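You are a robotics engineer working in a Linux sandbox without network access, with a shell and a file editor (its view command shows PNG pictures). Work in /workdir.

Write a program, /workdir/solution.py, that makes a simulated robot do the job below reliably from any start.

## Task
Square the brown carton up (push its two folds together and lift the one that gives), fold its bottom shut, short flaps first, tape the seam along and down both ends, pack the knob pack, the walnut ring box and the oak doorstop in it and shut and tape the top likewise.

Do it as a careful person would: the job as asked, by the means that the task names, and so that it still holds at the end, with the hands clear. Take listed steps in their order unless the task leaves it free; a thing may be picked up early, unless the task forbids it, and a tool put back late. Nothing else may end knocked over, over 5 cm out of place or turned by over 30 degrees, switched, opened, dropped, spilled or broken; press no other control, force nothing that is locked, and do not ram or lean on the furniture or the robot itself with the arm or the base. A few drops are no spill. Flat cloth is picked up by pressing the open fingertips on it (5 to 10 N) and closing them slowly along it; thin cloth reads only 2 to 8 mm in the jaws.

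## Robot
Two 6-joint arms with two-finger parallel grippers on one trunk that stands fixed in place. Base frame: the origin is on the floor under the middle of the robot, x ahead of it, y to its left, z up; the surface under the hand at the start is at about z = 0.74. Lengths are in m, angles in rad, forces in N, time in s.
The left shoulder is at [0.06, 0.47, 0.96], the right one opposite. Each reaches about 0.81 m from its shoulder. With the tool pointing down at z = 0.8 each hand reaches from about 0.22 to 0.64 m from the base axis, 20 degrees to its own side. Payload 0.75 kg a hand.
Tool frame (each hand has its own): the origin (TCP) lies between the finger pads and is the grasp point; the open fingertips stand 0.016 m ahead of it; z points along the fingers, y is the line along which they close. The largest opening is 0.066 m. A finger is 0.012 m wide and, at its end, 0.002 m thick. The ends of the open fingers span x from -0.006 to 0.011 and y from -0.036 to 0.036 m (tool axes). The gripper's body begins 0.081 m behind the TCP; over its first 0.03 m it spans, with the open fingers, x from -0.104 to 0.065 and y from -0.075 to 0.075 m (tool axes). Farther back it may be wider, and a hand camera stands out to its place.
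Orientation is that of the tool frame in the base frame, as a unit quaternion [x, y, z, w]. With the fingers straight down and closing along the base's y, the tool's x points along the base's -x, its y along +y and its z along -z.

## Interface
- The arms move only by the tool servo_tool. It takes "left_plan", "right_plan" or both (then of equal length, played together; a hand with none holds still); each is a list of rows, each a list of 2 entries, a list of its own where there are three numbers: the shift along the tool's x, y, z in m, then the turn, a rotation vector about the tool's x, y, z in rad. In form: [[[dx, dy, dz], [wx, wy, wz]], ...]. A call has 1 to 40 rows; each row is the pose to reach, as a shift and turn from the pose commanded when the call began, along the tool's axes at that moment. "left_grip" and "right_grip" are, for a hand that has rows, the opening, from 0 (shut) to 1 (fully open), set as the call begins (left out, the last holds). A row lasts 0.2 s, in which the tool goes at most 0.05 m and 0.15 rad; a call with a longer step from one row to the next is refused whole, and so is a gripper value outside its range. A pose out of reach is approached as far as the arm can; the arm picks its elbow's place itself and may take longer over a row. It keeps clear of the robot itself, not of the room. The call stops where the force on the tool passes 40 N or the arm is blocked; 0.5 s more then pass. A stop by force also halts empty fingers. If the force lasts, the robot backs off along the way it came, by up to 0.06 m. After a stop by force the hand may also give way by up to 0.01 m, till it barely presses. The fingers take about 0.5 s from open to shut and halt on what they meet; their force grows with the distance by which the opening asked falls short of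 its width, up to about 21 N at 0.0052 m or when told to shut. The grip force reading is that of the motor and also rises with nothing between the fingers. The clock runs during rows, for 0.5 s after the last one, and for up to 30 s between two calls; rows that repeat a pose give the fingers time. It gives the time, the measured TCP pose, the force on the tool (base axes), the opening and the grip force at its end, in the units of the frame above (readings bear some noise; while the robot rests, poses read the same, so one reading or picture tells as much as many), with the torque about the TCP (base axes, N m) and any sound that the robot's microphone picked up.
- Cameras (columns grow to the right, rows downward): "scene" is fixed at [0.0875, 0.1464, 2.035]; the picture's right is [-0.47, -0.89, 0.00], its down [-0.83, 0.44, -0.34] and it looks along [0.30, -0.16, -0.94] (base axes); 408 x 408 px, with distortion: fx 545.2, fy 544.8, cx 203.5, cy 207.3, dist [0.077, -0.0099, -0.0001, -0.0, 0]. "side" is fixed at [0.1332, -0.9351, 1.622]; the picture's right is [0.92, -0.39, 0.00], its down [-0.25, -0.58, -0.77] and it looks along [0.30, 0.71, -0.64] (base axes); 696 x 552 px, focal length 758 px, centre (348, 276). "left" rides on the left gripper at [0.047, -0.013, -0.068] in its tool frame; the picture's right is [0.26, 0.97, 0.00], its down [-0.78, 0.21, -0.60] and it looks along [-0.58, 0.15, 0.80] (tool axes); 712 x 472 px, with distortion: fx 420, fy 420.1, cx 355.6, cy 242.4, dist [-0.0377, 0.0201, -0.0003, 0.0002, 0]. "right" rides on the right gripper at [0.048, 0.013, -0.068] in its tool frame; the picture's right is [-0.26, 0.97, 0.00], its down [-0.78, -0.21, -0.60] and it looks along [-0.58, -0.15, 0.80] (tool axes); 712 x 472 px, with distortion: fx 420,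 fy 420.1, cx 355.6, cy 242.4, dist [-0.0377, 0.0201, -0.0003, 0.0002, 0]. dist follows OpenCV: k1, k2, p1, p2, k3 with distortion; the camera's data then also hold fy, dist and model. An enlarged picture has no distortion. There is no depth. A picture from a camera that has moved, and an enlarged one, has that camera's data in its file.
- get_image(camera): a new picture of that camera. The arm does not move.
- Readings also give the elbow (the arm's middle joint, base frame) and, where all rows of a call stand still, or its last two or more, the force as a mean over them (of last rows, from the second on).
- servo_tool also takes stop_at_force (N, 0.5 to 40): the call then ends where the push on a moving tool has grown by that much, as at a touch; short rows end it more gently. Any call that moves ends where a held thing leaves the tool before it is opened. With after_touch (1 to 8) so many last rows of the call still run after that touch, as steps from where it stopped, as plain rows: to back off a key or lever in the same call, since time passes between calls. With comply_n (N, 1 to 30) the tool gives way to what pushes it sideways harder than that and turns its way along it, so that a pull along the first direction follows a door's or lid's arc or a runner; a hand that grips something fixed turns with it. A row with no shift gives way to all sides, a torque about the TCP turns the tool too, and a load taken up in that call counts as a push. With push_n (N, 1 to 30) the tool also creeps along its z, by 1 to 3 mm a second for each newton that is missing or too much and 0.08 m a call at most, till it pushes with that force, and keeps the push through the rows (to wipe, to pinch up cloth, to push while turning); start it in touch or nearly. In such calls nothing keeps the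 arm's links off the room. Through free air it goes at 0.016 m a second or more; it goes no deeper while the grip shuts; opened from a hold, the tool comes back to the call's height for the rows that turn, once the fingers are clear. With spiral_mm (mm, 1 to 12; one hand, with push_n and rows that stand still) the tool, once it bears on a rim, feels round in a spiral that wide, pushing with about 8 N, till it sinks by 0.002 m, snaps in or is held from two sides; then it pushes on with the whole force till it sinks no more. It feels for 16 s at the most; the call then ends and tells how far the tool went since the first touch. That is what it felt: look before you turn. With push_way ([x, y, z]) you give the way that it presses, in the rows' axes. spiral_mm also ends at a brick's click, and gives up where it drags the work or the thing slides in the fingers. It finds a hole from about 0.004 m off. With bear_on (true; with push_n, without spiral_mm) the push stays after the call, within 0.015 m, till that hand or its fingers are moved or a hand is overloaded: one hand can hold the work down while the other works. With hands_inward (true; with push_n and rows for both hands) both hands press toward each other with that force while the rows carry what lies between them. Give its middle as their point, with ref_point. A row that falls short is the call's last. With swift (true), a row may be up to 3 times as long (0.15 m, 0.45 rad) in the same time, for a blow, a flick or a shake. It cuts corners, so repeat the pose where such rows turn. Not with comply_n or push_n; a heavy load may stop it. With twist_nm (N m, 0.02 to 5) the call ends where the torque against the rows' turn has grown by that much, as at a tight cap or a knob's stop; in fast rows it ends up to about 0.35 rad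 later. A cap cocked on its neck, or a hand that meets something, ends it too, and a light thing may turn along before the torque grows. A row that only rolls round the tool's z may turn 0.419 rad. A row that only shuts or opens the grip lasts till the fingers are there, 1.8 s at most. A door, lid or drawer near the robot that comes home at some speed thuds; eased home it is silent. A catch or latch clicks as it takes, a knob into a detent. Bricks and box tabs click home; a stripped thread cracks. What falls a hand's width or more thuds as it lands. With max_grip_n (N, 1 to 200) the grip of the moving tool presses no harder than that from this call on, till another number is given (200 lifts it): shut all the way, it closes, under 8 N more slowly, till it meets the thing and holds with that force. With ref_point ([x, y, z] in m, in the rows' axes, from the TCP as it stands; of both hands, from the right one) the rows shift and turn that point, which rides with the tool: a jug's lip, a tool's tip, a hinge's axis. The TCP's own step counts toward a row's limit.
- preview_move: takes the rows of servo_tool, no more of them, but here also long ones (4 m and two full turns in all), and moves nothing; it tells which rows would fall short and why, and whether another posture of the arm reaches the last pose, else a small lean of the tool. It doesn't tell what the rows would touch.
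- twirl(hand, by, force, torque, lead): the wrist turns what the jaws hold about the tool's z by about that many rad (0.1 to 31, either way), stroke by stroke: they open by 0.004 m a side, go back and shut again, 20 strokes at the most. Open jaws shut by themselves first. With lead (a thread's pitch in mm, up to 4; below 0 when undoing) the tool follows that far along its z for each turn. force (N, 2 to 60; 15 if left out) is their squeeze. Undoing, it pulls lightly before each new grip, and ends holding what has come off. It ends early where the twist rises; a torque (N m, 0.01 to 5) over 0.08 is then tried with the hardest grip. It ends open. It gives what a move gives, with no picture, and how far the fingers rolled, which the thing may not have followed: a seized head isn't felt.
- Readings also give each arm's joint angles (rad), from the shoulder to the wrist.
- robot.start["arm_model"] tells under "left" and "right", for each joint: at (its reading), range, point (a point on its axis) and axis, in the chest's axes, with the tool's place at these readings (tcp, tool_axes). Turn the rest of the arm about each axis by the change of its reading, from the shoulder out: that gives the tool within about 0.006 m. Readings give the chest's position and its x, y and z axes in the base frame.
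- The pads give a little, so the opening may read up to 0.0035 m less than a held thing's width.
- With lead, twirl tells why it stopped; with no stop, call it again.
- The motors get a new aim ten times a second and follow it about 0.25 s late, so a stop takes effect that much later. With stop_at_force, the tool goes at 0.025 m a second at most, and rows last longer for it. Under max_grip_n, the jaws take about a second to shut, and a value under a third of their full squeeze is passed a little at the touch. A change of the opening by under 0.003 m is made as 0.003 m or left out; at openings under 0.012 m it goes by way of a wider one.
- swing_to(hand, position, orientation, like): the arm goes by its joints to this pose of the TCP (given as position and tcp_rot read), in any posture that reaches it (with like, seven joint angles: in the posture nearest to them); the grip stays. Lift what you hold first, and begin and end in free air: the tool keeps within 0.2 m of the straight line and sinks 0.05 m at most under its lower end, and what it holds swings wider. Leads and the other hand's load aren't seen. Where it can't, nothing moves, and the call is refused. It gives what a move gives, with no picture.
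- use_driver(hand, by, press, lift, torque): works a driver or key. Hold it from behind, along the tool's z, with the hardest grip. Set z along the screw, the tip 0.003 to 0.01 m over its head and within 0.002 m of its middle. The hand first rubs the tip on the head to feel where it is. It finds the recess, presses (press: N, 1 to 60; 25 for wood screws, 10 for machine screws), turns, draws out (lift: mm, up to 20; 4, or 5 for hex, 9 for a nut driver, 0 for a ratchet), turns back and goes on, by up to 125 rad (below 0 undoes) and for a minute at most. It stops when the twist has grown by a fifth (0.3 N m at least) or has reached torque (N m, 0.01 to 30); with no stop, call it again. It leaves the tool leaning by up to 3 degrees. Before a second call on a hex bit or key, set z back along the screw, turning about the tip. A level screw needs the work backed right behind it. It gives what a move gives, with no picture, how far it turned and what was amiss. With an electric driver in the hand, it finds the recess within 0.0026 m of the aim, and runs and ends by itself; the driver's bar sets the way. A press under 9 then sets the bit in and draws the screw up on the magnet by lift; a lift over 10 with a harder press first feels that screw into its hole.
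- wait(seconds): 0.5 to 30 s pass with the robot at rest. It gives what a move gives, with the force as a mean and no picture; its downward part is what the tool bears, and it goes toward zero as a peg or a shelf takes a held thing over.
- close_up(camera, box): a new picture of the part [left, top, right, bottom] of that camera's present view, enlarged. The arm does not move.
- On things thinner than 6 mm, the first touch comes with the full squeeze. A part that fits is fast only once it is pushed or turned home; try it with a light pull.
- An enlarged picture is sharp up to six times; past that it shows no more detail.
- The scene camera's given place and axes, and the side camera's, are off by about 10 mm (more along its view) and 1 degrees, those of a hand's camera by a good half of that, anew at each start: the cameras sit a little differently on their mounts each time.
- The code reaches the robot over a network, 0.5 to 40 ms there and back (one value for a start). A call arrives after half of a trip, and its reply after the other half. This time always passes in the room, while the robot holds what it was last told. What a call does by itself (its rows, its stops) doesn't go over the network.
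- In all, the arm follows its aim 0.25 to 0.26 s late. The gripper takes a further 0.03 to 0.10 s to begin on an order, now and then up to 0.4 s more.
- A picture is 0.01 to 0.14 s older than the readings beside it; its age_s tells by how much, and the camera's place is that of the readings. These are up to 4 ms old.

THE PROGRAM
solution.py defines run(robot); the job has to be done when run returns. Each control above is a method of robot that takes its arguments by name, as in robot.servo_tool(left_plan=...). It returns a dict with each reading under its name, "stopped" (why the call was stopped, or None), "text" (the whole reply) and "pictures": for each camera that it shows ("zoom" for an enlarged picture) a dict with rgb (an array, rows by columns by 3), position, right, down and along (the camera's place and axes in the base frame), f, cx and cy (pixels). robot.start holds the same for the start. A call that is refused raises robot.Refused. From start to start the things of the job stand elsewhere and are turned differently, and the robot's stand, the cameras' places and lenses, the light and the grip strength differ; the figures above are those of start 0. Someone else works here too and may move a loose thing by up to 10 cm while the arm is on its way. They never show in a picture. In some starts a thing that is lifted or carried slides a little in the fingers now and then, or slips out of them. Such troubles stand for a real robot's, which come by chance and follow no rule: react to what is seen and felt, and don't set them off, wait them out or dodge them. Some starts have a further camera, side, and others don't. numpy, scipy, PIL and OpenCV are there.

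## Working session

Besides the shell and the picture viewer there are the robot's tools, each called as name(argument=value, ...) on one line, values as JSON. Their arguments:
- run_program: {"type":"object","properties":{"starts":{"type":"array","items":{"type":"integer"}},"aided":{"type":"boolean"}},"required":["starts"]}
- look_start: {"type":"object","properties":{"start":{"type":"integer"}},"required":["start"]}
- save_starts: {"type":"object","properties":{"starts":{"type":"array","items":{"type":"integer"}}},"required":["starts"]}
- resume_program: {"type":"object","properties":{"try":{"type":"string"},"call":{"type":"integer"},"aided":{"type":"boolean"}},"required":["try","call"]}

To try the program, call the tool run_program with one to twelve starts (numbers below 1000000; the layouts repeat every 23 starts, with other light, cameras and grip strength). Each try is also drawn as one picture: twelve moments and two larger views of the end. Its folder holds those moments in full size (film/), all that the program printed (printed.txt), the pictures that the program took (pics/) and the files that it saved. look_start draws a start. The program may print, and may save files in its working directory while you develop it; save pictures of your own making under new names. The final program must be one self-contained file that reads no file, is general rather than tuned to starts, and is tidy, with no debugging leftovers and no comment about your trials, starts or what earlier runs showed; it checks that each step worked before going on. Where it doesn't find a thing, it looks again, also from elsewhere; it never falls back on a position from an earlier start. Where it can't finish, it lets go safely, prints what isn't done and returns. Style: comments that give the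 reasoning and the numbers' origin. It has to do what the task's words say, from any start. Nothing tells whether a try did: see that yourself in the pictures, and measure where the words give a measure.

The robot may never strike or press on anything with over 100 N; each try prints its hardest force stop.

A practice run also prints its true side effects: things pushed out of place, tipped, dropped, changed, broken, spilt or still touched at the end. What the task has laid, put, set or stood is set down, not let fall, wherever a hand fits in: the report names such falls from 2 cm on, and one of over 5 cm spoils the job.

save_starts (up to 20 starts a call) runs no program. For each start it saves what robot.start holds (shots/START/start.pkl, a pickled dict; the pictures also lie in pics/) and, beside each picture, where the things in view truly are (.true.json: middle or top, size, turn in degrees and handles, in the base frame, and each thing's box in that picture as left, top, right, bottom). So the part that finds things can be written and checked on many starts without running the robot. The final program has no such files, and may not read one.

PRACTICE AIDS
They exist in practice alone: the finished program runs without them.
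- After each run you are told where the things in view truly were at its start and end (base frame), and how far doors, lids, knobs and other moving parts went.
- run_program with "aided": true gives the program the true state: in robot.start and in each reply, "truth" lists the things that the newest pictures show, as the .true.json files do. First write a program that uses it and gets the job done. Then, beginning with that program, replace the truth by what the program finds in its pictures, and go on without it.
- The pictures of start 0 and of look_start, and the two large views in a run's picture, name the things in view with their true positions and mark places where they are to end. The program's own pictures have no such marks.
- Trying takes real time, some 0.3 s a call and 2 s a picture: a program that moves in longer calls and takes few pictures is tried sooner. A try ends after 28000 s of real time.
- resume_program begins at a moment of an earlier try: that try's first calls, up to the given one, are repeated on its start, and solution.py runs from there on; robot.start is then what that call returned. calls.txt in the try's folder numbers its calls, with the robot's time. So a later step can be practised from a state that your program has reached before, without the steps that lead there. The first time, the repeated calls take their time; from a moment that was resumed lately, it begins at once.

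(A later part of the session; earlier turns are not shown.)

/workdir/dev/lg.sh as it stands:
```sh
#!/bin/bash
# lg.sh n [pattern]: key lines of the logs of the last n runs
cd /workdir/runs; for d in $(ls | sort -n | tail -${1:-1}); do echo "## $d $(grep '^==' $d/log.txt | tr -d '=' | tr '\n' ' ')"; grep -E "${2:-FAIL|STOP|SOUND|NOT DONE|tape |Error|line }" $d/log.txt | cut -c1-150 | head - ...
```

run_program(starts=[28,32,38,39,40,41,42,43,44,45,46,47], aided=true)

```text
start 28: the program ran to its end; ended at 2299 s after 1255 calls; force stops 0; side effects: none; picture: runs/099_start28/film.png
truly, at the start (base frame, m): brown carton middle [0.408, -0.118, 0.742], turned -118.0 degrees; knob pack middle [0.563, 0.187, 0.756], turned -176.0 degrees; brown carton inside top [0.371, -0.098, 0.808], turned -118.0 degrees; walnut ring box middle [0.391, 0.209, 0.759], turned -65.0 degrees; oak doorstop middle [0.446, 0.09, 0.757], turned 39.0 degrees; brown carton left bottom flap middle [0.354, -0.055, 0.748], turned to 0.0 degrees (shut 90.0, open 0.0); brown carton front bottom flap middle [0.336, -0.08, 0.742], turned to 0.0 degrees (shut 90.0, open 0.0); brown carton back bottom flap middle [0.274, -0.194, 0.75], turned to 0.0 degrees (shut 90.0, open 0.0); brown carton left wall middle [0.422, -0.092, 0.748], turned to 2.0 degrees (shut 90.0, open 0.0); brown carton right bottom flap middle [0.264, -0.222, 0.744], turned to -0.0 degrees (shut 90.0, open 0.0); brown carton back wall middle [0.346, -0.232, 0.75], turned to 178.0 degrees (shut 90.0, open 0.0); brown carton right wall middle [0.331, -0.259, 0.744], turned to 2.0 degrees (shut 90.0, open 0.0); brown carton left top flap middle [0.49, -0.129, 0.748], turned to 0.0 degrees (shut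 90.0, open 0.0); brown carton front top flap middle [0.479, -0.157, 0.742], turned to 0.0 degrees (shut 90.0, open 0.0); brown carton back top flap middle [0.417, -0.271, 0.75], turned to 0.0 degrees (shut 90.0, open 0.0); brown carton right top flap middle [0.4, -0.296, 0.744], turned to -0.0 degrees (shut 90.0, open 0.0)
truly, at the end (base frame, m): brown carton middle [0.317, -0.076, 0.79], turned 143.0 degrees; knob pack middle [0.394, -0.065, 0.763], turned 57.0 degrees; brown carton inside top [0.358, -0.023, 0.748], turned 143.0 degrees; walnut ring box middle [0.372, 0.006, 0.763], turned -127.0 degrees; oak doorstop middle [0.31, 0.016, 0.764], turned 52.0 degrees; red tape gun middle [0.428, -0.411, 0.769], turned 13.0 degrees
truly, parts that move: brown carton left bottom flap turns from 90 (shut) to 0 (open) degrees: 0 at the start, -9.4 to 147 on the way, 89.7 at the end; brown carton front bottom flap turns from 90 (shut) to 0 (open) degrees: 0 at the start, -1 to 90.4 on the way, 90 at the end; brown carton back bottom flap turns from 90 (shut) to 0 (open) degrees: 0 at the start, -1.5 to 90.4 on the way, 90 at the end; brown carton left wall turns from 90 (shut) to 0 (open) degrees: 2 at the start, 2 to 135 on the way, 87.1 at the end; brown carton right bottom flap turns from 90 (shut) to 0 (open) degrees: -0 at the start, -13.4 to 144.6 on the way, 89.7 at the end; brown carton back wall turns from 90 (shut) to 0 (open) degrees: 178 at the start, 45 to 178 on the way, 92.9 at the end; brown carton right wall turns from 90 (shut) to 0 (open) degrees: 2 at the start, 2 to 135 on the way, 87.1 at the end; brown carton left top flap turns from 90 (shut) to 0 (open) degrees: 0 at the start, 0 to 143.5 on the way, 90 at the end

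start 32: the program ran to its end; ended at 2264 s after 1257 calls; force stops 0; side effects: none; picture: runs/099_start32/film.png
truly, at the start (base frame, m): brown carton middle [0.473, -0.233, 0.742], turned -128.0 degrees; knob pack middle [0.423, -0.036, 0.756], turned 14.0 degrees; brown carton inside top [0.44, -0.207, 0.808], turned -128.0 degrees; walnut ring box middle [0.398, 0.048, 0.759], turned -91.0 degrees; oak doorstop middle [0.503, 0.094, 0.757], turned 129.0 degrees; brown carton back wall middle [0.394, -0.336, 0.75], turned to 178.0 degrees (shut 90.0, open 0.0); brown carton right wall middle [0.375, -0.36, 0.744], turned to 2.0 degrees (shut 90.0, open 0.0); brown carton back top flap middle [0.458, -0.386, 0.75], turned to 0.0 degrees (shut 90.0, open 0.0); brown carton back bottom flap middle [0.329, -0.286, 0.75], turned to 0.0 degrees (shut 90.0, open 0.0); brown carton right top flap middle [0.437, -0.407, 0.744], turned to -0.0 degrees (shut 90.0, open 0.0); brown carton right bottom flap middle [0.314, -0.312, 0.744], turned to -0.0 degrees (shut 90.0, open 0.0); brown carton front top flap middle [0.538, -0.283, 0.742], turned to 0.0 degrees (shut 90.0, open 0.0); red tape gun middle [0.475, -0.539, 0.769], turned 11.0 degrees; brown carton left wall middle [0.492, -0.209, 0.748], turned to 2.0 degrees (shut 90.0, open 0.0); brown carton front bottom flap middle [0.409, -0.183, 0.742], turned to 0.0 degrees (shut 90.0, open 0.0); brown carton left top flap middle [0.553, -0.257, 0.748], turned to 0.0 degrees (shut 90.0, open 0.0)
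truly, at the end (base frame, m): brown carton middle [0.311, -0.08, 0.79], turned 145.0 degrees; knob pack middle [0.395, -0.048, 0.763], turned 55.0 degrees; brown carton inside top [0.349, -0.025, 0.748], turned 145.0 degrees; walnut ring box middle [0.362, 0.004, 0.763], turned 144.0 degrees; oak doorstop middle [0.296, 0.006, 0.764], turned -121.0 degrees; red tape gun middle [0.475, -0.535, 0.769], turned 11.0 degrees
truly, parts that move: brown carton back wall turns from 90 (shut) to 0 (open) degrees: 178 at the start, 45 to 178 on the way, 93 at the end; brown carton right wall turns from 90 (shut) to 0 (open) degrees: 2 at the start, 2 to 135 on the way, 87 at the end; brown carton back top flap turns from 90 (shut) to 0 (open) degrees: 0 at the start, -0.9 to 90.4 on the way, 90.2 at the end; brown carton back bottom flap turns from 90 (shut) to 0 (open) degrees: 0 at the start, 0 to 90.4 on the way, 90 at the end; brown carton right top flap turns from 90 (shut) to 0 (open) degrees: -0 at the start, -0 to 142.2 on the way, 89.9 at the end; brown carton right bottom flap turns from 90 (shut) to 0 (open) degrees: -0 at the start, -8 to 147.3 on the way, 89.7 at the end; brown carton front top flap turns from 90 (shut) to 0 (open) degrees: 0 at the start, -1.1 to 90.4 on the way, 90.3 at the end; brown carton left wall turns from 90 (shut) to 0 (open) degrees: 2 at the start, 2 to 135 on the way, 87 at the end

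start 38: the program ran to its end; ended at 2579 s after 1356 calls; force stops 0; side effects: none; picture: runs/099_start38/film.png
truly, at the start (base frame, m): brown carton middle [0.475, -0.118, 0.742], turned -103.0 degrees; knob pack middle [0.572, 0.123, 0.756], turned 60.0 degrees; brown carton inside top [0.434, -0.109, 0.808], turned -103.0 degrees; walnut ring box middle [0.322, 0.053, 0.759], turned 0.0 degrees; oak doorstop middle [0.476, 0.123, 0.757], turned -94.0 degrees; brown carton left bottom flap middle [0.406, -0.072, 0.748], turned to 0.0 degrees (shut 90.0, open 0.0); brown carton front bottom flap middle [0.396, -0.101, 0.742], turned to 0.0 degrees (shut 90.0, open 0.0); brown carton left wall middle [0.482, -0.089, 0.748], turned to 2.0 degrees (shut 90.0, open 0.0); brown carton back bottom flap middle [0.368, -0.228, 0.75], turned to 0.0 degrees (shut 90.0, open 0.0); brown carton right bottom flap middle [0.365, -0.258, 0.744], turned to -0.0 degrees (shut 90.0, open 0.0); brown carton back wall middle [0.447, -0.245, 0.75], turned to 178.0 degrees (shut 90.0, open 0.0); brown carton right wall middle [0.44, -0.275, 0.744], turned to 2.0 degrees (shut 90.0, open 0.0); brown carton left top flap middle [0.557, -0.106, 0.748], turned to 0.0 degrees (shut 90.0, open 0.0); brown carton front top flap middle [0.555, -0.136, 0.742], turned to 0.0 degrees (shut 90.0, open 0.0); brown carton back top flap middle [0.526, -0.263, 0.75], turned to 0.0 degrees (shut 90.0, open 0.0); brown carton right top flap middle [0.516, -0.291, 0.744], turned to -0.0 degrees (shut 90.0, open 0.0)
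truly, at the end (base frame, m): brown carton middle [0.32, -0.084, 0.79], turned 145.0 degrees; knob pack middle [0.398, -0.067, 0.763], turned 56.0 degrees; brown carton inside top [0.358, -0.029, 0.748], turned 145.0 degrees; walnut ring box middle [0.373, 0.0, 0.763], turned -35.0 degrees; oak doorstop middle [0.308, -0.003, 0.764], turned -123.0 degrees; red tape gun middle [0.464, -0.436, 0.769], turned 19.0 degrees
truly, parts that move: brown carton left bottom flap turns from 90 (shut) to 0 (open) degrees: 0 at the start, -12.5 to 147.5 on the way, 89.7 at the end; brown carton front bottom flap turns from 90 (shut) to 0 (open) degrees: 0 at the start, 0 to 90.7 on the way, 90 at the end; brown carton left wall turns from 90 (shut) to 0 (open) degrees: 2 at the start, 2 to 135 on the way, 89.2 at the end; brown carton back bottom flap turns from 90 (shut) to 0 (open) degrees: 0 at the start, 0 to 90.5 on the way, 90 at the end; brown carton right bottom flap turns from 90 (shut) to 0 (open) degrees: -0 at the start, -8.4 to 147.5 on the way, 89.7 at the end; brown carton back wall turns from 90 (shut) to 0 (open) degrees: 178 at the start, 45 to 178 on the way, 90.8 at the end; brown carton right wall turns from 90 (shut) to 0 (open) degrees: 2 at the start, 2 to 135 on the way, 89.2 at the end; brown carton left top flap turns from 90 (shut) to 0 (open) degrees: 0 at the start, 0 to 145.3 on the way, 90 at the end

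start 39: the program ran to its end; ended at 1558 s after 845 calls; force stops 1, the hardest at 44 N; side effects: none; picture: runs/099_start39/film.png
truly, at the start (base frame, m): brown carton middle [0.39, -0.19, 0.742], turned -90.0 degrees; knob pack middle [0.43, -0.012, 0.756], turned -11.0 degrees; brown carton inside top [0.348, -0.19, 0.808], turned -90.0 degrees; walnut ring box middle [0.325, -0.052, 0.759], turned 31.0 degrees; oak doorstop middle [0.307, 0.065, 0.757], turned 31.0 degrees; brown carton back top flap middle [0.471, -0.32, 0.75], turned to 0.0 degrees (shut 90.0, open 0.0); brown carton back wall middle [0.39, -0.32, 0.75], turned to 178.0 degrees (shut 90.0, open 0.0); brown carton right top flap middle [0.467, -0.35, 0.744], turned to -0.0 degrees (shut 90.0, open 0.0); brown carton right wall middle [0.39, -0.35, 0.744], turned to 2.0 degrees (shut 90.0, open 0.0); brown carton back bottom flap middle [0.309, -0.32, 0.75], turned to 0.0 degrees (shut 90.0, open 0.0); brown carton right bottom flap middle [0.312, -0.35, 0.744], turned to -0.0 degrees (shut 90.0, open 0.0); brown carton front top flap middle [0.471, -0.19, 0.742], turned to 0.0 degrees (shut 90.0, open 0.0); red tape gun middle [0.434, -0.561, 0.769], turned 10.0 degrees; brown carton left top flap middle [0.467, -0.16, 0.748], turned to 0.0 degrees (shut 90.0, open 0.0); brown carton left wall middle [0.39, -0.16, 0.748], turned to 2.0 degrees (shut 90.0, open 0.0); brown carton left bottom flap middle [0.312, -0.16, 0.748], turned to 0.0 degrees (shut 90.0, open 0.0)
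truly, at the end (base frame, m): brown carton middle [0.322, -0.086, 0.79], turned 145.0 degrees; knob pack middle [0.413, -0.05, 0.763], turned 55.0 degrees; brown carton inside top [0.36, -0.031, 0.748], turned 145.0 degrees; walnut ring box middle [0.377, -0.001, 0.762], turned 56.0 degrees; oak doorstop middle [0.316, 0.004, 0.764], turned 54.0 degrees; red tape gun middle [0.431, -0.562, 0.769], turned 9.0 degrees
truly, parts that move: brown carton back top flap turns from 90 (shut) to 0 (open) degrees: 0 at the start, -0.8 to 90.4 on the way, 90.4 at the end; brown carton back wall turns from 90 (shut) to 0 (open) degrees: 178 at the start, 45 to 178 on the way, 92.2 at the end; brown carton right top flap turns from 90 (shut) to 0 (open) degrees: -0 at the start, -0 to 142.3 on the way, 90 at the end; brown carton right wall turns from 90 (shut) to 0 (open) degrees: 2 at the start, 2 to 135.1 on the way, 87.8 at the end; brown carton back bottom flap turns from 90 (shut) to 0 (open) degrees: 0 at the start, 0 to 90.4 on the way, 90 at the end; brown carton right bottom flap turns from 90 (shut) to 0 (open) degrees: -0 at the start, -10.6 to 148.3 on the way, 89.7 at the end; brown carton front top flap turns from 90 (shut) to 0 (open) degrees: 0 at the start, -1.3 to 90.4 on the way, 90.3 at the end; brown carton left top flap turns from 90 (shut) to 0 (open) degrees: 0 at the start, 0 to 145.4 on the way, 90 at the end

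start 40: the program ran to its end; ended at 2224 s after 1176 calls; force stops 0; side effects: none; picture: runs/099_start40/film.png
truly, at the start (base frame, m): brown carton middle [0.412, -0.168, 0.742], turned -92.0 degrees; knob pack middle [0.593, -0.142, 0.756], turned 108.0 degrees; brown carton inside top [0.37, -0.167, 0.808], turned -92.0 degrees; walnut ring box middle [0.308, 0.076, 0.759], turned 121.0 degrees; oak doorstop middle [0.498, 0.006, 0.757], turned -101.0 degrees; brown carton back bottom flap middle [0.325, -0.295, 0.75], turned to 0.0 degrees (shut 90.0, open 0.0); brown carton back wall middle [0.406, -0.298, 0.75], turned to 178.0 degrees (shut 90.0, open 0.0); brown carton left bottom flap middle [0.336, -0.135, 0.748], turned to 0.0 degrees (shut 90.0, open 0.0); brown carton front bottom flap middle [0.33, -0.165, 0.742], turned to 0.0 degrees (shut 90.0, open 0.0); brown carton left wall middle [0.413, -0.138, 0.748], turned to 2.0 degrees (shut 90.0, open 0.0); brown carton back top flap middle [0.487, -0.302, 0.75], turned to 0.0 degrees (shut 90.0, open 0.0); brown carton front top flap middle [0.493, -0.172, 0.742], turned to 0.0 degrees (shut 90.0, open 0.0); brown carton left top flap middle [0.49, -0.142, 0.748], turned to 0.0 degrees (shut 90.0, open 0.0); red tape gun middle [0.468, -0.485, 0.769], turned 0.0 degrees
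truly, at the end (base frame, m): brown carton middle [0.316, -0.089, 0.79], turned 145.0 degrees; knob pack middle [0.389, -0.076, 0.763], turned 57.0 degrees; brown carton inside top [0.355, -0.035, 0.748], turned 145.0 degrees; walnut ring box middle [0.367, -0.008, 0.763], turned -126.0 degrees; oak doorstop middle [0.302, 0.003, 0.764], turned 55.0 degrees; red tape gun middle [0.469, -0.482, 0.769], turned 4.0 degrees
truly, parts that move: brown carton back bottom flap turns from 90 (shut) to 0 (open) degrees: 0 at the start, 0 to 90.4 on the way, 90 at the end; brown carton back wall turns from 90 (shut) to 0 (open) degrees: 178 at the start, 45 to 178 on the way, 92.9 at the end; brown carton left bottom flap turns from 90 (shut) to 0 (open) degrees: 0 at the start, -11.4 to 147.1 on the way, 89.7 at the end; brown carton front bottom flap turns from 90 (shut) to 0 (open) degrees: 0 at the start, 0 to 90.4 on the way, 90 at the end; brown carton left wall turns from 90 (shut) to 0 (open) degrees: 2 at the start, 2 to 135 on the way, 87.1 at the end; brown carton back top flap turns from 90 (shut) to 0 (open) degrees: 0 at the start, -0.9 to 90.4 on the way, 90.3 at the end; brown carton front top flap turns from 90 (shut) to 0 (open) degrees: 0 at the start, -0.9 to 90.4 on the way, 90.2 at the end; brown carton left top flap turns from 90 (shut) to 0 (open) degrees: 0 at the start, -0.2 to 145.4 on the way, 90 at the end

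start 41: the program ran to its end; ended at 1588 s after 843 calls; force stops 0; side effects: none; picture: runs/099_start41/film.png
truly, at the start (base frame, m): brown carton middle [0.341, -0.097, 0.742], turned -21.0 degrees; knob pack middle [0.433, 0.049, 0.756], turned 142.0 degrees; brown carton inside top [0.326, -0.136, 0.808], turned -21.0 degrees; walnut ring box middle [0.32, 0.132, 0.759], turned 68.0 degrees; oak doorstop middle [0.469, 0.224, 0.757], turned -31.0 degrees; brown carton left top flap middle [0.342, -0.014, 0.748], turned to 0.0 degrees (shut 90.0, open 0.0); brown carton front top flap middle [0.371, -0.021, 0.742], turned to 0.0 degrees (shut 90.0, open 0.0); brown carton left wall middle [0.313, -0.086, 0.748], turned to 2.0 degrees (shut 90.0, open 0.0); brown carton left bottom flap middle [0.285, -0.158, 0.748], turned to 0.0 degrees (shut 90.0, open 0.0); brown carton front bottom flap middle [0.312, -0.173, 0.742], turned to 0.0 degrees (shut 90.0, open 0.0); brown carton back bottom flap middle [0.433, -0.22, 0.75], turned to 0.0 degrees (shut 90.0, open 0.0); brown carton back wall middle [0.462, -0.145, 0.75], turned to 178.0 degrees (shut 90.0, open 0.0); brown carton back top flap middle [0.492, -0.069, 0.75], turned to 0.0 degrees (shut 90.0, open 0.0); red tape gun middle [0.423, -0.367, 0.769], turned 3.0 degrees; carton leaflet middle [0.71, -0.093, 0.873], turned -87.0 degrees
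truly, at the end (base frame, m): brown carton middle [0.325, -0.087, 0.79], turned 144.0 degrees; knob pack middle [0.414, -0.058, 0.763], turned 54.0 degrees; brown carton inside top [0.365, -0.033, 0.748], turned 144.0 degrees; walnut ring box middle [0.378, -0.004, 0.763], turned 53.0 degrees; oak doorstop middle [0.314, -0.002, 0.764], turned -125.0 degrees; red tape gun middle [0.421, -0.366, 0.769], turned 3.0 degrees
truly, parts that move: brown carton left top flap turns from 90 (shut) to 0 (open) degrees: 0 at the start, 0 to 145.4 on the way, 90 at the end; brown carton front top flap turns from 90 (shut) to 0 (open) degrees: 0 at the start, -0.7 to 90.4 on the way, 90.3 at the end; brown carton left wall turns from 90 (shut) to 0 (open) degrees: 2 at the start, 2 to 135 on the way, 87.2 at the end; brown carton left bottom flap turns from 90 (shut) to 0 (open) degrees: 0 at the start, -11.1 to 148.6 on the way, 89.7 at the end; brown carton front bottom flap turns from 90 (shut) to 0 (open) degrees: 0 at the start, -0.9 to 90.5 on the way, 90 at the end; brown carton back bottom flap turns from 90 (shut) to 0 (open) degrees: 0 at the start, -1.6 to 90.4 on the way, 90 at the end; brown carton back wall turns from 90 (shut) to 0 (open) degrees: 178 at the start, 45 to 178 on the way, 92.8 at the end; brown carton back top flap turns from 90 (shut) to 0 (open) degrees: 0 at the start, -1.9 to 90.4 on the way, 90.4 at the end

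start 42: the program ran to its end; ended at 2141 s after 1143 calls; force stops 0; side effects: none; picture: runs/099_start42/film.png
truly, at the start (base frame, m): brown carton middle [0.467, -0.131, 0.742], turned -105.0 degrees; knob pack middle [0.501, 0.054, 0.756], turned -122.0 degrees; brown carton inside top [0.427, -0.12, 0.808], turned -105.0 degrees; walnut ring box middle [0.586, 0.173, 0.759], turned 112.0 degrees; oak doorstop middle [0.45, 0.17, 0.757], turned -4.0 degrees; brown carton back bottom flap middle [0.356, -0.236, 0.75], turned to 0.0 degrees (shut 90.0, open 0.0); brown carton front bottom flap middle [0.389, -0.11, 0.742], turned to 0.0 degrees (shut 90.0, open 0.0); brown carton left bottom flap middle [0.4, -0.082, 0.748], turned to 0.0 degrees (shut 90.0, open 0.0); brown carton right bottom flap middle [0.352, -0.266, 0.744], turned to -0.0 degrees (shut 90.0, open 0.0); brown carton back wall middle [0.435, -0.257, 0.75], turned to 178.0 degrees (shut 90.0, open 0.0); brown carton left wall middle [0.475, -0.102, 0.748], turned to 2.0 degrees (shut 90.0, open 0.0); brown carton right wall middle [0.427, -0.286, 0.744], turned to 2.0 degrees (shut 90.0, open 0.0); brown carton back top flap middle [0.513, -0.277, 0.75], turned to 0.0 degrees (shut 90.0, open 0.0); brown carton left top flap middle [0.55, -0.121, 0.748], turned to 0.0 degrees (shut 90.0, open 0.0); brown carton front top flap middle [0.546, -0.151, 0.742], turned to 0.0 degrees (shut 90.0, open 0.0); brown carton right top flap middle [0.502, -0.305, 0.744], turned to -0.0 degrees (shut 90.0, open 0.0)
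truly, at the end (base frame, m): brown carton middle [0.328, -0.085, 0.79], turned 147.0 degrees; knob pack middle [0.4, -0.063, 0.763], turned 58.0 degrees; brown carton inside top [0.364, -0.029, 0.748], turned 147.0 degrees; walnut ring box middle [0.343, -0.052, 0.764], turned -32.0 degrees; oak doorstop middle [0.316, 0.001, 0.764], turned -122.0 degrees; red tape gun middle [0.484, -0.46, 0.769], turned 10.0 degrees
truly, parts that move: brown carton back bottom flap turns from 90 (shut) to 0 (open) degrees: 0 at the start, 0 to 90.5 on the way, 90 at the end; brown carton front bottom flap turns from 90 (shut) to 0 (open) degrees: 0 at the start, 0 to 90.7 on the way, 90 at the end; brown carton left bottom flap turns from 90 (shut) to 0 (open) degrees: 0 at the start, -12.1 to 147.8 on the way, 89.7 at the end; brown carton right bottom flap turns from 90 (shut) to 0 (open) degrees: -0 at the start, -10.1 to 147.4 on the way, 89.7 at the end; brown carton back wall turns from 90 (shut) to 0 (open) degrees: 178 at the start, 45 to 178 on the way, 91.1 at the end; brown carton left wall turns from 90 (shut) to 0 (open) degrees: 2 at the start, 2 to 135 on the way, 88.9 at the end; brown carton right wall turns from 90 (shut) to 0 (open) degrees: 2 at the start, 2 to 135 on the way, 88.9 at the end; brown carton back top flap turns from 90 (shut) to 0 (open) degrees: 0 at the start, -0.9 to 90.7 on the way, 90.4 at the end

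start 43: the program ran to its end; ended at 876 s after 466 calls; force stops 0; side effects: parcel gun on the floor; picture: runs/099_start43/film.png
truly, at the start (base frame, m): brown carton middle [0.44, -0.14, 0.742], turned -90.0 degrees; knob pack middle [0.612, -0.049, 0.756], turned 121.0 degrees; brown carton inside top [0.398, -0.14, 0.808], turned -90.0 degrees; walnut ring box middle [0.323, 0.123, 0.759], turned 63.0 degrees; oak doorstop middle [0.546, 0.146, 0.757], turned 141.0 degrees; brown carton back bottom flap middle [0.359, -0.27, 0.75], turned to 0.0 degrees (shut 90.0, open 0.0); brown carton back wall middle [0.44, -0.27, 0.75], turned to 178.0 degrees (shut 90.0, open 0.0); brown carton right bottom flap middle [0.362, -0.3, 0.744], turned to -0.0 degrees (shut 90.0, open 0.0); brown carton front bottom flap middle [0.359, -0.14, 0.742], turned to 0.0 degrees (shut 90.0, open 0.0); brown carton left bottom flap middle [0.363, -0.11, 0.748], turned to 0.0 degrees (shut 90.0, open 0.0); brown carton right wall middle [0.44, -0.3, 0.744], turned to 2.0 degrees (shut 90.0, open 0.0); brown carton left wall middle [0.44, -0.11, 0.748], turned to 2.0 degrees (shut 90.0, open 0.0); brown carton back top flap middle [0.521, -0.27, 0.75], turned to 0.0 degrees (shut 90.0, open 0.0); brown carton right top flap middle [0.517, -0.3, 0.744], turned to -0.0 degrees (shut 90.0, open 0.0); brown carton front top flap middle [0.521, -0.14, 0.742], turned to 0.0 degrees (shut 90.0, open 0.0); brown carton left top flap middle [0.517, -0.11, 0.748], turned to 0.0 degrees (shut 90.0, open 0.0)
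truly, at the end (base frame, m): brown carton middle [0.324, -0.084, 0.854], turned -33.0 degrees; knob pack middle [0.591, -0.338, 0.756], turned 59.0 degrees; brown carton inside top [0.36, -0.027, 0.896], turned -33.0 degrees; walnut ring box middle [0.636, -0.409, 0.759], turned -27.0 degrees; oak doorstop middle [0.546, 0.146, 0.757], turned 141.0 degrees
truly, parts that move: brown carton back bottom flap turns from 90 (shut) to 0 (open) degrees: 0 at the start, -1.5 to 90.4 on the way, 90.4 at the end; brown carton back wall turns from 90 (shut) to 0 (open) degrees: 178 at the start, 45 to 178 on the way, 92.7 at the end; brown carton right bottom flap turns from 90 (shut) to 0 (open) degrees: -0 at the start, -10.6 to 147.6 on the way, 90.1 at the end; brown carton front bottom flap turns from 90 (shut) to 0 (open) degrees: 0 at the start, -1.4 to 90.4 on the way, 90.3 at the end; brown carton left bottom flap turns from 90 (shut) to 0 (open) degrees: 0 at the start, -13.1 to 147.6 on the way, 90.1 at the end; brown carton right wall turns from 90 (shut) to 0 (open) degrees: 2 at the start, 2 to 135.1 on the way, 87.3 at the end; brown carton left wall turns from 90 (shut) to 0 (open) degrees: 2 at the start, 2 to 135.1 on the way, 87.3 at the end; brown carton back top flap turns from 90 (shut) to 0 (open) degrees: 0 at the start, -0.6 to 5.3 on the way, 0.6 at the end

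start 44: the program ran to its end; ended at 1429 s after 745 calls; force stops 0; side effects: none; picture: runs/099_start44/film.png
truly, at the start (base frame, m): brown carton middle [0.357, -0.199, 0.742], turned -110.0 degrees; knob pack middle [0.377, -0.025, 0.756], turned 15.0 degrees; brown carton inside top [0.318, -0.185, 0.808], turned -110.0 degrees; walnut ring box middle [0.316, 0.088, 0.759], turned -55.0 degrees; oak doorstop middle [0.505, 0.026, 0.757], turned -110.0 degrees; brown carton back top flap middle [0.388, -0.349, 0.75], turned to 0.0 degrees (shut 90.0, open 0.0); brown carton back wall middle [0.312, -0.321, 0.75], turned to 178.0 degrees (shut 90.0, open 0.0); red tape gun middle [0.424, -0.553, 0.769], turned 12.0 degrees; brown carton front top flap middle [0.434, -0.228, 0.742], turned to 0.0 degrees (shut 90.0, open 0.0); brown carton left bottom flap middle [0.295, -0.144, 0.748], turned to 0.0 degrees (shut 90.0, open 0.0); brown carton left top flap middle [0.44, -0.198, 0.748], turned to 0.0 degrees (shut 90.0, open 0.0); brown carton left wall middle [0.368, -0.171, 0.748], turned to 2.0 degrees (shut 90.0, open 0.0); brown carton front bottom flap middle [0.281, -0.171, 0.742], turned to 0.0 degrees (shut 90.0, open 0.0); carton leaflet middle [0.7, -0.264, 0.873], turned -90.0 degrees; brown carton back bottom flap middle [0.236, -0.293, 0.75], turned to 0.0 degrees (shut 90.0, open 0.0); drawer leaflet middle [0.711, 0.2, 0.873], turned 90.0 degrees
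truly, at the end (base frame, m): brown carton middle [0.325, -0.09, 0.79], turned 145.0 degrees; knob pack middle [0.419, -0.061, 0.763], turned 56.0 degrees; brown carton inside top [0.363, -0.035, 0.748], turned 145.0 degrees; walnut ring box middle [0.342, -0.058, 0.763], turned -35.0 degrees; oak doorstop middle [0.318, 0.002, 0.764], turned 54.0 degrees; red tape gun middle [0.424, -0.552, 0.769], turned 12.0 degrees
truly, parts that move: brown carton back top flap turns from 90 (shut) to 0 (open) degrees: 0 at the start, -1.4 to 90.4 on the way, 90.4 at the end; brown carton back wall turns from 90 (shut) to 0 (open) degrees: 178 at the start, 45 to 178 on the way, 92.4 at the end; brown carton front top flap turns from 90 (shut) to 0 (open) degrees: 0 at the start, -0.5 to 90.4 on the way, 90.3 at the end; brown carton left bottom flap turns from 90 (shut) to 0 (open) degrees: 0 at the start, -12.4 to 147.5 on the way, 89.7 at the end; brown carton left top flap turns from 90 (shut) to 0 (open) degrees: 0 at the start, 0 to 145.3 on the way, 90 at the end; brown carton left wall turns from 90 (shut) to 0 (open) degrees: 2 at the start, 2 to 135 on the way, 87.6 at the end; brown carton front bottom flap turns from 90 (shut) to 0 (open) degrees: 0 at the start, 0 to 90.6 on the way, 90 at the end; brown carton back bottom flap turns from 90 (shut) to 0 (open) degrees: 0 at the start, 0 to 90.4 on the way, 90 at the end

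start 45: the program ran to its end; ended at 339 s after 146 calls; force stops 0; side effects: none; picture: runs/099_start45/film.png
truly, at the start (base frame, m): brown carton middle [0.39, -0.124, 0.742], turned -98.0 degrees; knob pack middle [0.551, 0.024, 0.756], turned 0.0 degrees; brown carton inside top [0.349, -0.118, 0.808], turned -98.0 degrees; walnut ring box middle [0.576, 0.191, 0.759], turned -159.0 degrees; oak doorstop middle [0.368, 0.101, 0.757], turned -85.0 degrees; brown carton front bottom flap middle [0.31, -0.113, 0.742], turned to 0.0 degrees (shut 90.0, open 0.0); brown carton back bottom flap middle [0.292, -0.241, 0.75], turned to 0.0 degrees (shut 90.0, open 0.0); brown carton left bottom flap middle [0.318, -0.083, 0.748], turned to 0.0 degrees (shut 90.0, open 0.0); brown carton back wall middle [0.373, -0.253, 0.75], turned to 178.0 degrees (shut 90.0, open 0.0); brown carton left wall middle [0.395, -0.094, 0.748], turned to 2.0 degrees (shut 90.0, open 0.0); brown carton right bottom flap middle [0.292, -0.272, 0.744], turned to -0.0 degrees (shut 90.0, open 0.0); brown carton right wall middle [0.368, -0.283, 0.744], turned to 2.0 degrees (shut 90.0, open 0.0); brown carton left top flap middle [0.471, -0.105, 0.748], turned to 0.0 degrees (shut 90.0, open 0.0); brown carton front top flap middle [0.471, -0.135, 0.742], turned to 0.0 degrees (shut 90.0, open 0.0); brown carton back top flap middle [0.453, -0.264, 0.75], turned to 0.0 degrees (shut 90.0, open 0.0); brown carton right top flap middle [0.445, -0.293, 0.744], turned to -0.0 degrees (shut 90.0, open 0.0)
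truly, at the end (base frame, m): brown carton middle [0.39, -0.124, 0.742], turned -98.0 degrees; knob pack middle [0.551, 0.024, 0.756], turned 0.0 degrees; brown carton inside top [0.349, -0.118, 0.808], turned -98.0 degrees; walnut ring box middle [0.576, 0.191, 0.759], turned -159.0 degrees; oak doorstop middle [0.368, 0.101, 0.757], turned -85.0 degrees; red tape gun middle [0.463, -0.431, 0.769], turned 22.0 degrees; brown carton right bottom flap middle [0.292, -0.272, 0.744], turned to -0.0 degrees (shut 90.0, open 0.0); brown carton right wall middle [0.368, -0.283, 0.744], turned to 2.0 degrees (shut 90.0, open 0.0); brown carton back bottom flap middle [0.292, -0.241, 0.75], turned to 0.0 degrees (shut 90.0, open 0.0)
truly, parts that move: brown carton front bottom flap turns from 90 (shut) to 0 (open) degrees: 0 at the start, 0 to 0 on the way, 0 at the end; brown carton back bottom flap turns from 90 (shut) to 0 (open) degrees: 0 at the start, 0 to 0 on the way, 0 at the end; brown carton left bottom flap turns from 90 (shut) to 0 (open) degrees: 0 at the start, 0 to 0 on the way, 0 at the end; brown carton back wall turns from 90 (shut) to 0 (open) degrees: 178 at the start, 178 to 178 on the way, 178 at the end; brown carton left wall turns from 90 (shut) to 0 (open) degrees: 2 at the start, 2 to 2 on the way, 2 at the end; brown carton right bottom flap turns from 90 (shut) to 0 (open) degrees: -0 at the start, -0 to -0 on the way, -0 at the end; brown carton right wall turns from 90 (shut) to 0 (open) degrees: 2 at the start, 2 to 2 on the way, 2 at the end; brown carton left top flap turns from 90 (shut) to 0 (open) degrees: 0 at the start, 0 to 0 on the way, 0 at the end

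start 46: the program ran to its end; ended at 1376 s after 752 calls; force stops 0; side effects: none; picture: runs/099_start46/film.png
truly, at the start (base frame, m): brown carton middle [0.391, -0.112, 0.742], turned -2.0 degrees; knob pack middle [0.325, 0.195, 0.756], turned -173.0 degrees; brown carton inside top [0.39, -0.154, 0.808], turned -2.0 degrees; walnut ring box middle [0.596, 0.178, 0.759], turned -127.0 degrees; oak doorstop middle [0.393, 0.102, 0.757], turned 30.0 degrees; brown carton left top flap middle [0.364, -0.033, 0.748], turned to 0.0 degrees (shut 90.0, open 0.0); brown carton front top flap middle [0.394, -0.03, 0.742], turned to 0.0 degrees (shut 90.0, open 0.0); brown carton left bottom flap middle [0.359, -0.188, 0.748], turned to 0.0 degrees (shut 90.0, open 0.0); brown carton front bottom flap middle [0.388, -0.193, 0.742], turned to 0.0 degrees (shut 90.0, open 0.0); brown carton left wall middle [0.361, -0.111, 0.748], turned to 2.0 degrees (shut 90.0, open 0.0); brown carton back bottom flap middle [0.518, -0.197, 0.75], turned to 0.0 degrees (shut 90.0, open 0.0); brown carton back top flap middle [0.524, -0.035, 0.75], turned to 0.0 degrees (shut 90.0, open 0.0); brown carton right bottom flap middle [0.549, -0.194, 0.744], turned to -0.0 degrees (shut 90.0, open 0.0); brown carton back wall middle [0.521, -0.116, 0.75], turned to 178.0 degrees (shut 90.0, open 0.0); red tape gun middle [0.455, -0.46, 0.769], turned 14.0 degrees; carton leaflet middle [0.754, -0.148, 0.873], turned -90.0 degrees
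truly, at the end (base frame, m): brown carton middle [0.321, -0.091, 0.79], turned 144.0 degrees; knob pack middle [0.396, -0.073, 0.763], turned 53.0 degrees; brown carton inside top [0.36, -0.037, 0.748], turned 144.0 degrees; walnut ring box middle [0.338, -0.062, 0.764], turned 143.0 degrees; oak doorstop middle [0.317, -0.004, 0.764], turned 51.0 degrees; red tape gun middle [0.454, -0.461, 0.769], turned 15.0 degrees
truly, parts that move: brown carton left top flap turns from 90 (shut) to 0 (open) degrees: 0 at the start, 0 to 145.2 on the way, 91.2 at the end; brown carton front top flap turns from 90 (shut) to 0 (open) degrees: 0 at the start, -2.4 to 90.6 on the way, 90.4 at the end; brown carton left bottom flap turns from 90 (shut) to 0 (open) degrees: 0 at the start, -12.9 to 147.7 on the way, 89.7 at the end; brown carton front bottom flap turns from 90 (shut) to 0 (open) degrees: 0 at the start, 0 to 90.6 on the way, 90 at the end; brown carton left wall turns from 90 (shut) to 0 (open) degrees: 2 at the start, 2 to 135 on the way, 89.1 at the end; brown carton back bottom flap turns from 90 (shut) to 0 (open) degrees: 0 at the start, 0 to 90.5 on the way, 90 at the end; brown carton back top flap turns from 90 (shut) to 0 (open) degrees: 0 at the start, -1.3 to 90.5 on the way, 90.5 at the end; brown carton right bottom flap turns from 90 (shut) to 0 (open) degrees: -0 at the start, -10.5 to 147.6 on the way, 89.7 at the end

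start 47: the program ran to its end; ended at 1468 s after 781 calls; force stops 0; side effects: none; picture: runs/099_start47/film.png
truly, at the start (base frame, m): brown carton middle [0.457, -0.094, 0.742], turned -110.0 degrees; knob pack middle [0.571, 0.137, 0.756], turned 24.0 degrees; brown carton inside top [0.417, -0.079, 0.808], turned -110.0 degrees; walnut ring box middle [0.362, 0.078, 0.759], turned 71.0 degrees; oak doorstop middle [0.395, 0.205, 0.757], turned -154.0 degrees; brown carton back bottom flap middle [0.335, -0.187, 0.75], turned to 0.0 degrees (shut 90.0, open 0.0); brown carton right bottom flap middle [0.329, -0.217, 0.744], turned to -0.0 degrees (shut 90.0, open 0.0); brown carton back wall middle [0.412, -0.216, 0.75], turned to 178.0 degrees (shut 90.0, open 0.0); brown carton front bottom flap middle [0.38, -0.066, 0.742], turned to 0.0 degrees (shut 90.0, open 0.0); brown carton right wall middle [0.401, -0.244, 0.744], turned to 2.0 degrees (shut 90.0, open 0.0); brown carton left bottom flap middle [0.394, -0.039, 0.748], turned to 0.0 degrees (shut 90.0, open 0.0); brown carton left wall middle [0.467, -0.066, 0.748], turned to 2.0 degrees (shut 90.0, open 0.0); brown carton back top flap middle [0.488, -0.244, 0.75], turned to 0.0 degrees (shut 90.0, open 0.0); brown carton right top flap middle [0.474, -0.271, 0.744], turned to -0.0 degrees (shut 90.0, open 0.0); brown carton front top flap middle [0.533, -0.122, 0.742], turned to 0.0 degrees (shut 90.0, open 0.0); brown carton left top flap middle [0.54, -0.092, 0.748], turned to 0.0 degrees (shut 90.0, open 0.0)
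truly, at the end (base frame, m): brown carton middle [0.326, -0.088, 0.79], turned 145.0 degrees; knob pack middle [0.417, -0.055, 0.763], turned 57.0 degrees; brown carton inside top [0.364, -0.033, 0.748], turned 145.0 degrees; walnut ring box middle [0.378, -0.005, 0.763], turned 145.0 degrees; oak doorstop middle [0.322, 0.005, 0.764], turned -122.0 degrees; red tape gun middle [0.425, -0.42, 0.769], turned 12.0 degrees
truly, parts that move: brown carton back bottom flap turns from 90 (shut) to 0 (open) degrees: 0 at the start, 0 to 90.4 on the way, 90 at the end; brown carton right bottom flap turns from 90 (shut) to 0 (open) degrees: -0 at the start, -11.4 to 148 on the way, 89.7 at the end; brown carton back wall turns from 90 (shut) to 0 (open) degrees: 178 at the start, 45 to 178 on the way, 91.2 at the end; brown carton front bottom flap turns from 90 (shut) to 0 (open) degrees: 0 at the start, 0 to 90.4 on the way, 90 at the end; brown carton right wall turns from 90 (shut) to 0 (open) degrees: 2 at the start, 2 to 135 on the way, 88.8 at the end; brown carton left bottom flap turns from 90 (shut) to 0 (open) degrees: 0 at the start, -11.6 to 146.6 on the way, 89.7 at the end; brown carton left wall turns from 90 (shut) to 0 (open) degrees: 2 at the start, 2 to 135 on the way, 88.8 at the end; brown carton back top flap turns from 90 (shut) to 0 (open) degrees: 0 at the start, -1.6 to 90.5 on the way, 90.5 at the end
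```

```bash
cd /workdir; dev/lg.sh 12 "FAIL|STOP|SOUND|NOT DONE|tape [01]|Error|line " 12
```

```text
## 099_start28  cal 51  survey 94  square 240  stand 264  gun 362  bottom 436  over 468  knob 592  doorstop 623  ring 652  gun 766  gun 903  gun 1041  gun 1177 
436 tape 1.00 [55. 40.]
503 STOP stopped in row 6 (left hand): the held thing left the tool; the commanded pose is now the measured one
503 FAIL set_aside>pick : stopped in row 6 (left hand): the held thing left the tool; the commanded pose is now the measured o
845 tape 1.00 [70. 10.]
845 FAIL shut>check_tape : the tape does not run all along the seam and down both ends
981 tape 1.00 [70. 10.]
981 FAIL shut>check_tape : the tape does not run all along the seam and down both ends
1116 tape 1.00 [70. 10.]
1116 FAIL shut>check_tape : the tape does not run all along the seam and down both ends
1252 tape 1.00 [70. 10.]
1252 FAIL shut>check_tape : the tape does not run all along the seam and down both ends
NOT DONE top
## 099_start32  cal 46  survey 98  square 297  stand 322  gun 420  bottom 513  over 545  knob 594  doorstop 634  ring 664  gun 773  gun 909  gun 1040  gun 1181 
185 STOP stopped in row 7 (right hand): the held thing left the tool; the commanded pose is now the measured one
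185 FAIL set_aside>pick : stopped in row 7 (right hand): the held thing left the tool; the commanded pose is now the measured 
513 tape 1.00 [55. 60.]
849 tape 0.87 [10. 10.]
849 FAIL shut>check_tape : the tape does not run all along the seam and down both ends
983 tape 0.93 [70. 10.]
983 FAIL shut>check_tape : the tape does not run all along the seam and down both ends
1115 tape 0.93 [70. 10.]
1115 FAIL shut>check_tape : the tape does not run all along the seam and down both ends
1254 tape 0.93 [70. 10.]
1254 FAIL shut>check_tape : the tape does not run all along the seam and down both ends
NOT DONE top
## 099_start38  cal 56  survey 97  square 210  stand 238  gun 347  gun 484  bottom 562  over 593  knob 667  doorstop 702  ring 762  gun 859  gun 996  gun 1137  gun 1275 
423 tape 1.00 [40. 10.]
423 FAIL shut>check_tape : the tape does not run all along the seam and down both ends
562 tape 1.00 [60. 40.]
933 tape 0.87 [70. 10.]
933 FAIL shut>check_tape : the tape does not run all along the seam and down both ends
1070 tape 0.93 [70. 10.]
1070 FAIL shut>check_tape : the tape does not run all along the seam and down both ends
1213 tape 0.93 [70. 10.]
1213 FAIL shut>check_tape : the tape does not run all along the seam and down both ends
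1353 tape 0.93 [70. 10.]
1353 FAIL shut>check_tape : the tape does not run all along the seam and down both ends
NOT DONE top
## 099_start39  cal 55  survey 128  square 279  stand 303  gun 402  bottom 482  over 514  knob 593  doorstop 628  ring 656  gun 769  top 844 
92 STOP stopped in row 4 (right hand): the force on the tool passed its limit at 44 N (the readings are from after the
92 FAIL survey>feel_table : stopped in row 4 (right hand): the force on the tool passed its limit at 44 N (the readings are from
482 tape 1.00 [60. 40.]
844 tape 1.00 [70. 70.]
## 099_start40  cal 52  survey 93  square 259  stand 282  gun 373  bottom 449  over 486  knob 549  doorstop 582  ring 609  gun 705  gun 835  gun 961  gun 1096  top 1175 
449 tape 1.00 [60. 40.]
778 tape 1.00 [70. 10.]
778 FAIL shut>check_tape : the tape does not run all along the seam and down both ends
907 tape 1.00 [70. 10.]
907 FAIL shut>check_tape : the tape does not run all along the seam and down both ends
1009 FAIL shut>lay_tape>roll>check_gun : the tape gun is not in the hand
1175 tape 1.00 [70. 70.]
## 099_start41  cal 52  survey 93  square 288  stand 313  gun 412  bottom 492  over 527  knob 576  doorstop 628  ring 658  gun 765  top 842 
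492 tape 1.00 [60. 60.]
842 tape 1.00 [70. 70.]
## 099_start42  cal 57  survey 100  square 201  stand 226  gun 315  gun 458  gun 587  bottom 662  over 694  knob 752  doorstop 787  ring 813  gun 921  gun 1064  top 1142 
386 tape 0.93 [60. 10.]
386 FAIL shut>check_tape : the tape does not run all along the seam and down both ends
529 tape 0.93 [60. 10.]
529 FAIL shut>check_tape : the tape does not run all along the seam and down both ends
662 tape 1.00 [60. 40.]
1005 tape 1.00 [70. 10.]
1005 FAIL shut>check_tape : the tape does not run all along the seam and down both ends
1142 tape 1.00 [70. 70.]
## 099_start43  cal 49  survey 94  square 228  stand 252  gun 341 
396 STOP stopped in row 20 (right hand): the held thing left the tool; the commanded pose is now the measured one
396 FAIL shut>tidy_gun>put_gun_back>swing_gun>swing : stopped in row 20 (right hand): the held thing left the tool; the commanded pose is now the meas
419 FAIL shut>tidy_gun>find : the tape gun is not to be seen
441 FAIL shut>tidy_gun>find : the tape gun is not to be seen
463 FAIL shut>tidy_gun>find : the tape gun is not to be seen
NOT DONE bottom
## 099_start44  cal 54  survey 95  square 233  stand 258  gun 350  bottom 425  over 457  knob 500  doorstop 534  ring 569  gun 669  top 744 
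425 tape 1.00 [60. 40.]
744 tape 1.00 [70. 70.]
## 099_start45  cal 58 
80 FAIL survey>find : the tape gun is not to be seen
101 FAIL survey>find : the tape gun is not to be seen
122 FAIL survey>find : the tape gun is not to be seen
143 FAIL survey>find : the tape gun is not to be seen
NOT DONE survey
## 099_start46  cal 52  survey 93  square 223  stand 250  gun 339  bottom 417  over 452  knob 505  doorstop 538  ring 569  gun 675  top 751 
417 tape 1.00 [60. 40.]
751 tape 1.00 [70. 70.]
## 099_start47  cal 52  survey 98  square 256  stand 280  gun 373  bottom 448  over 480  knob 535  doorstop 569  ring 597  gun 706  top 780 
448 tape 1.00 [60. 40.]
780 tape 1.00 [70. 70.]
```

```bash
cd /workdir/runs; for r in 28 32 38 39 40 41 42 44 46 47; do echo "# $r"; grep -E "roll (118 -28|111 -28|111 -12|86 16)|tape [01]" 099_start$r/log.txt | awk '/roll 118/{s="";} /roll/{match($0,/true \[[^]]*\]/); t=substr($0,RSTART+5,RLENGTH-5); match($0,/tw -?[0-9]+ sw -?[0-9]+/); u=substr($0,RSTART,RLENGTH); match($0,/ d[0-9]+/); s=s" "t" "u substr($0,RSTART,RLENGTH)" |"} /tape [01]/{print s,$3,$4,$5}' | sed 's/tw //g; s/ sw /\//g' | head -4; done
```

```text
# 28
 [119 -1 -29] 0/-0 d0 | [115 -1 -28] 1/-0 d0 | [115 -2 -28] 6/-0 d2 | [76 0 13] -3/-0 d3 | 1.00 [55. 40.]
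 [111 1 -28] 0/-0 d0 | [110 4 -28] 2/0 d0 | [109 4 -28] 7/-0 d3 | [67 0 13] -3/-0 d5 | 1.00 [70. 10.]
 [111 1 -28] -0/-0 d0 | [109 1 -43] 2/0 d0 | [108 2 -36] 9/-0 d5 | [66 4 12] -3/1 d3 | 1.00 [70. 10.]
 [110 1 -27] 0/-0 d0 | [108 3 -34] 4/-1 d0 | [109 -1 -31] 8/-1 d7 | [67 0 12] -4/-1 d6 | 1.00 [70. 10.]
# 32
 [119 -4 -33] -0/0 d0 | [116 -2 -42] 2/0 d0 | [115 -1 -26] 5/0 d2 | [70 -2 14] -7/0 d0 | 1.00 [55. 60.]
 [113 0 -31] 0/0 d0 | [109 1 -31] 2/-0 d0 | [108 -5 -34] 7/-1 d3 | [60 3 12] -6/2 d4 | 0.87 [10. 10.]
 [112 2 -29] -0/1 d0 | [107 -2 -45] 6/-1 d4 | [109 -8 -41] 10/-3 d9 | [60 5 11] -6/2 d4 | 0.93 [70. 10.]
 [111 1 -34] 0/1 d0 | [108 -5 -55] 9/-2 d5 | [109 -7 -46] 11/-2 d10 | [67 3 12] -4/2 d4 | 0.93 [70. 10.]
# 38
 [118 1 -32] 0/0 d0 | [112 2 -33] 2/1 d1 | [112 2 -30] 6/0 d3 | [71 0 15] -4/1 d5 | 1.00 [40. 10.]
 [117 3 -32] 1/1 d0 | [112 3 -32] 2/1 d0 | [111 4 -31] 6/1 d5 | [69 -1 14] -5/-0 d6 | 1.00 [60. 40.]
 [115 2 -30] -0/1 d0 | [110 2 -37] 2/1 d2 | [111 3 -37] 8/1 d6 | [64 -1 16] -6/1 d4 | 0.87 [70. 10.]
 [116 4 -31] 0/1 d0 | [111 -2 -42] 3/-0 d3 | [111 0 -31] 7/0 d10 | [65 -4 13] -6/-0 d6 | 0.93 [70. 10.]
# 39
 [114 4 -34] 1/-0 d0 | [113 2 -34] 2/-0 d0 | [114 1 -25] 3/-0 d0 | [81 -1 12] -2/-0 d4 | 1.00 [60. 40.]
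 [114 2 -28] 0/-1 d0 | [109 2 -35] 1/-1 d0 | [109 4 -16] 1/-0 d0 | [75 -1 12] -1/-1 d1 | 1.00 [70. 70.]
# 40
 [119 1 -31] -1/-0 d0 | [114 1 -32] 1/0 d0 | [114 2 -26] 5/0 d2 | [72 2 14] -4/0 d4 | 1.00 [60. 40.]
 [113 0 -35] 0/-0 d0 | [109 1 -35] 1/-0 d0 | [109 1 -35] 7/0 d3 | [72 1 12] -4/0 d3 | 1.00 [70. 10.]
 [112 -3 -32] -0/-1 d0 | [109 -1 -36] 2/-1 d0 | [110 -2 -35] 8/-1 d4 | [62 6 12] -5/1 d5 | 1.00 [70. 10.]
 [111 1 -28] -1/0 d0 | [108 0 -34] 2/-0 d0 | [108 -5 -29] 6/-2 d10 | [65 5 13] -4/2 d4 | 1.00 [70. 70.]
# 41
 [121 2 -30] 0/0 d0 | [115 5 -38] 1/1 d0 | [116 2 -22] 3/0 d1 | [80 -3 13] -1/0 d3 | 1.00 [60. 60.]
 [112 3 -29] 0/0 d0 | [109 3 -39] 2/0 d0 | [108 4 -19] 3/0 d1 | [72 -1 11] -2/0 d2 | 1.00 [70. 70.]
# 42
 [120 3 -28] 0/1 d0 | [112 4 -31] 1/1 d1 | [112 4 -27] 6/1 d4 | [70 -2 13] -4/0 d0 | 0.93 [60. 10.]
 [120 2 -31] -0/1 d0 | [111 3 -31] 1/1 d0 | [113 0 -32] 7/1 d4 | [73 -4 14] -4/0 d0 | 0.93 [60. 10.]
 [118 3 -31] 0/1 d0 | [112 4 -35] 2/0 d1 | [112 4 -32] 7/0 d4 | [73 -2 14] -3/0 d0 | 1.00 [60. 40.]
 [115 4 -26] -1/1 d0 | [110 2 -28] 2/-0 d0 | [111 1 -31] 7/-0 d5 | [76 -2 11] -3/1 d0 | 1.00 [70. 10.]
# 44
 [120 11 -29] -1/0 d0 | [115 12 -30] 0/0 d0 | [116 14 -18] 2/1 d1 | [83 5 13] -2/-0 d2 | 1.00 [60. 40.]
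 [111 0 -32] 0/0 d0 | [110 -1 -41] 1/-0 d0 | [109 -1 -22] 3/-0 d1 | [77 -1 13] -3/-0 d1 | 1.00 [70. 70.]
# 46
 [117 0 -30] 2/0 d0 | [112 2 -34] 1/1 d0 | [112 1 -18] 2/1 d0 | [77 -3 13] -2/0 d3 | 1.00 [60. 40.]
 [115 -1 -32] 1/1 d0 | [111 -1 -37] 1/0 d0 | [111 -2 -23] 4/-0 d1 | [71 -2 11] -3/0 d2 | 1.00 [70. 70.]
# 47
 [116 1 -23] -1/-1 d0 | [113 0 -24] -1/-1 d0 | [113 2 -9] 0/-1 d0 | [79 -1 17] -1/-0 d0 | 1.00 [60. 40.]
 [111 1 -25] -1/-1 d0 | [110 2 -30] 0/-1 d0 | [110 4 -17] 2/-0 d0 | [73 1 13] -2/-0 d4 | 1.00 [70. 70.]
```

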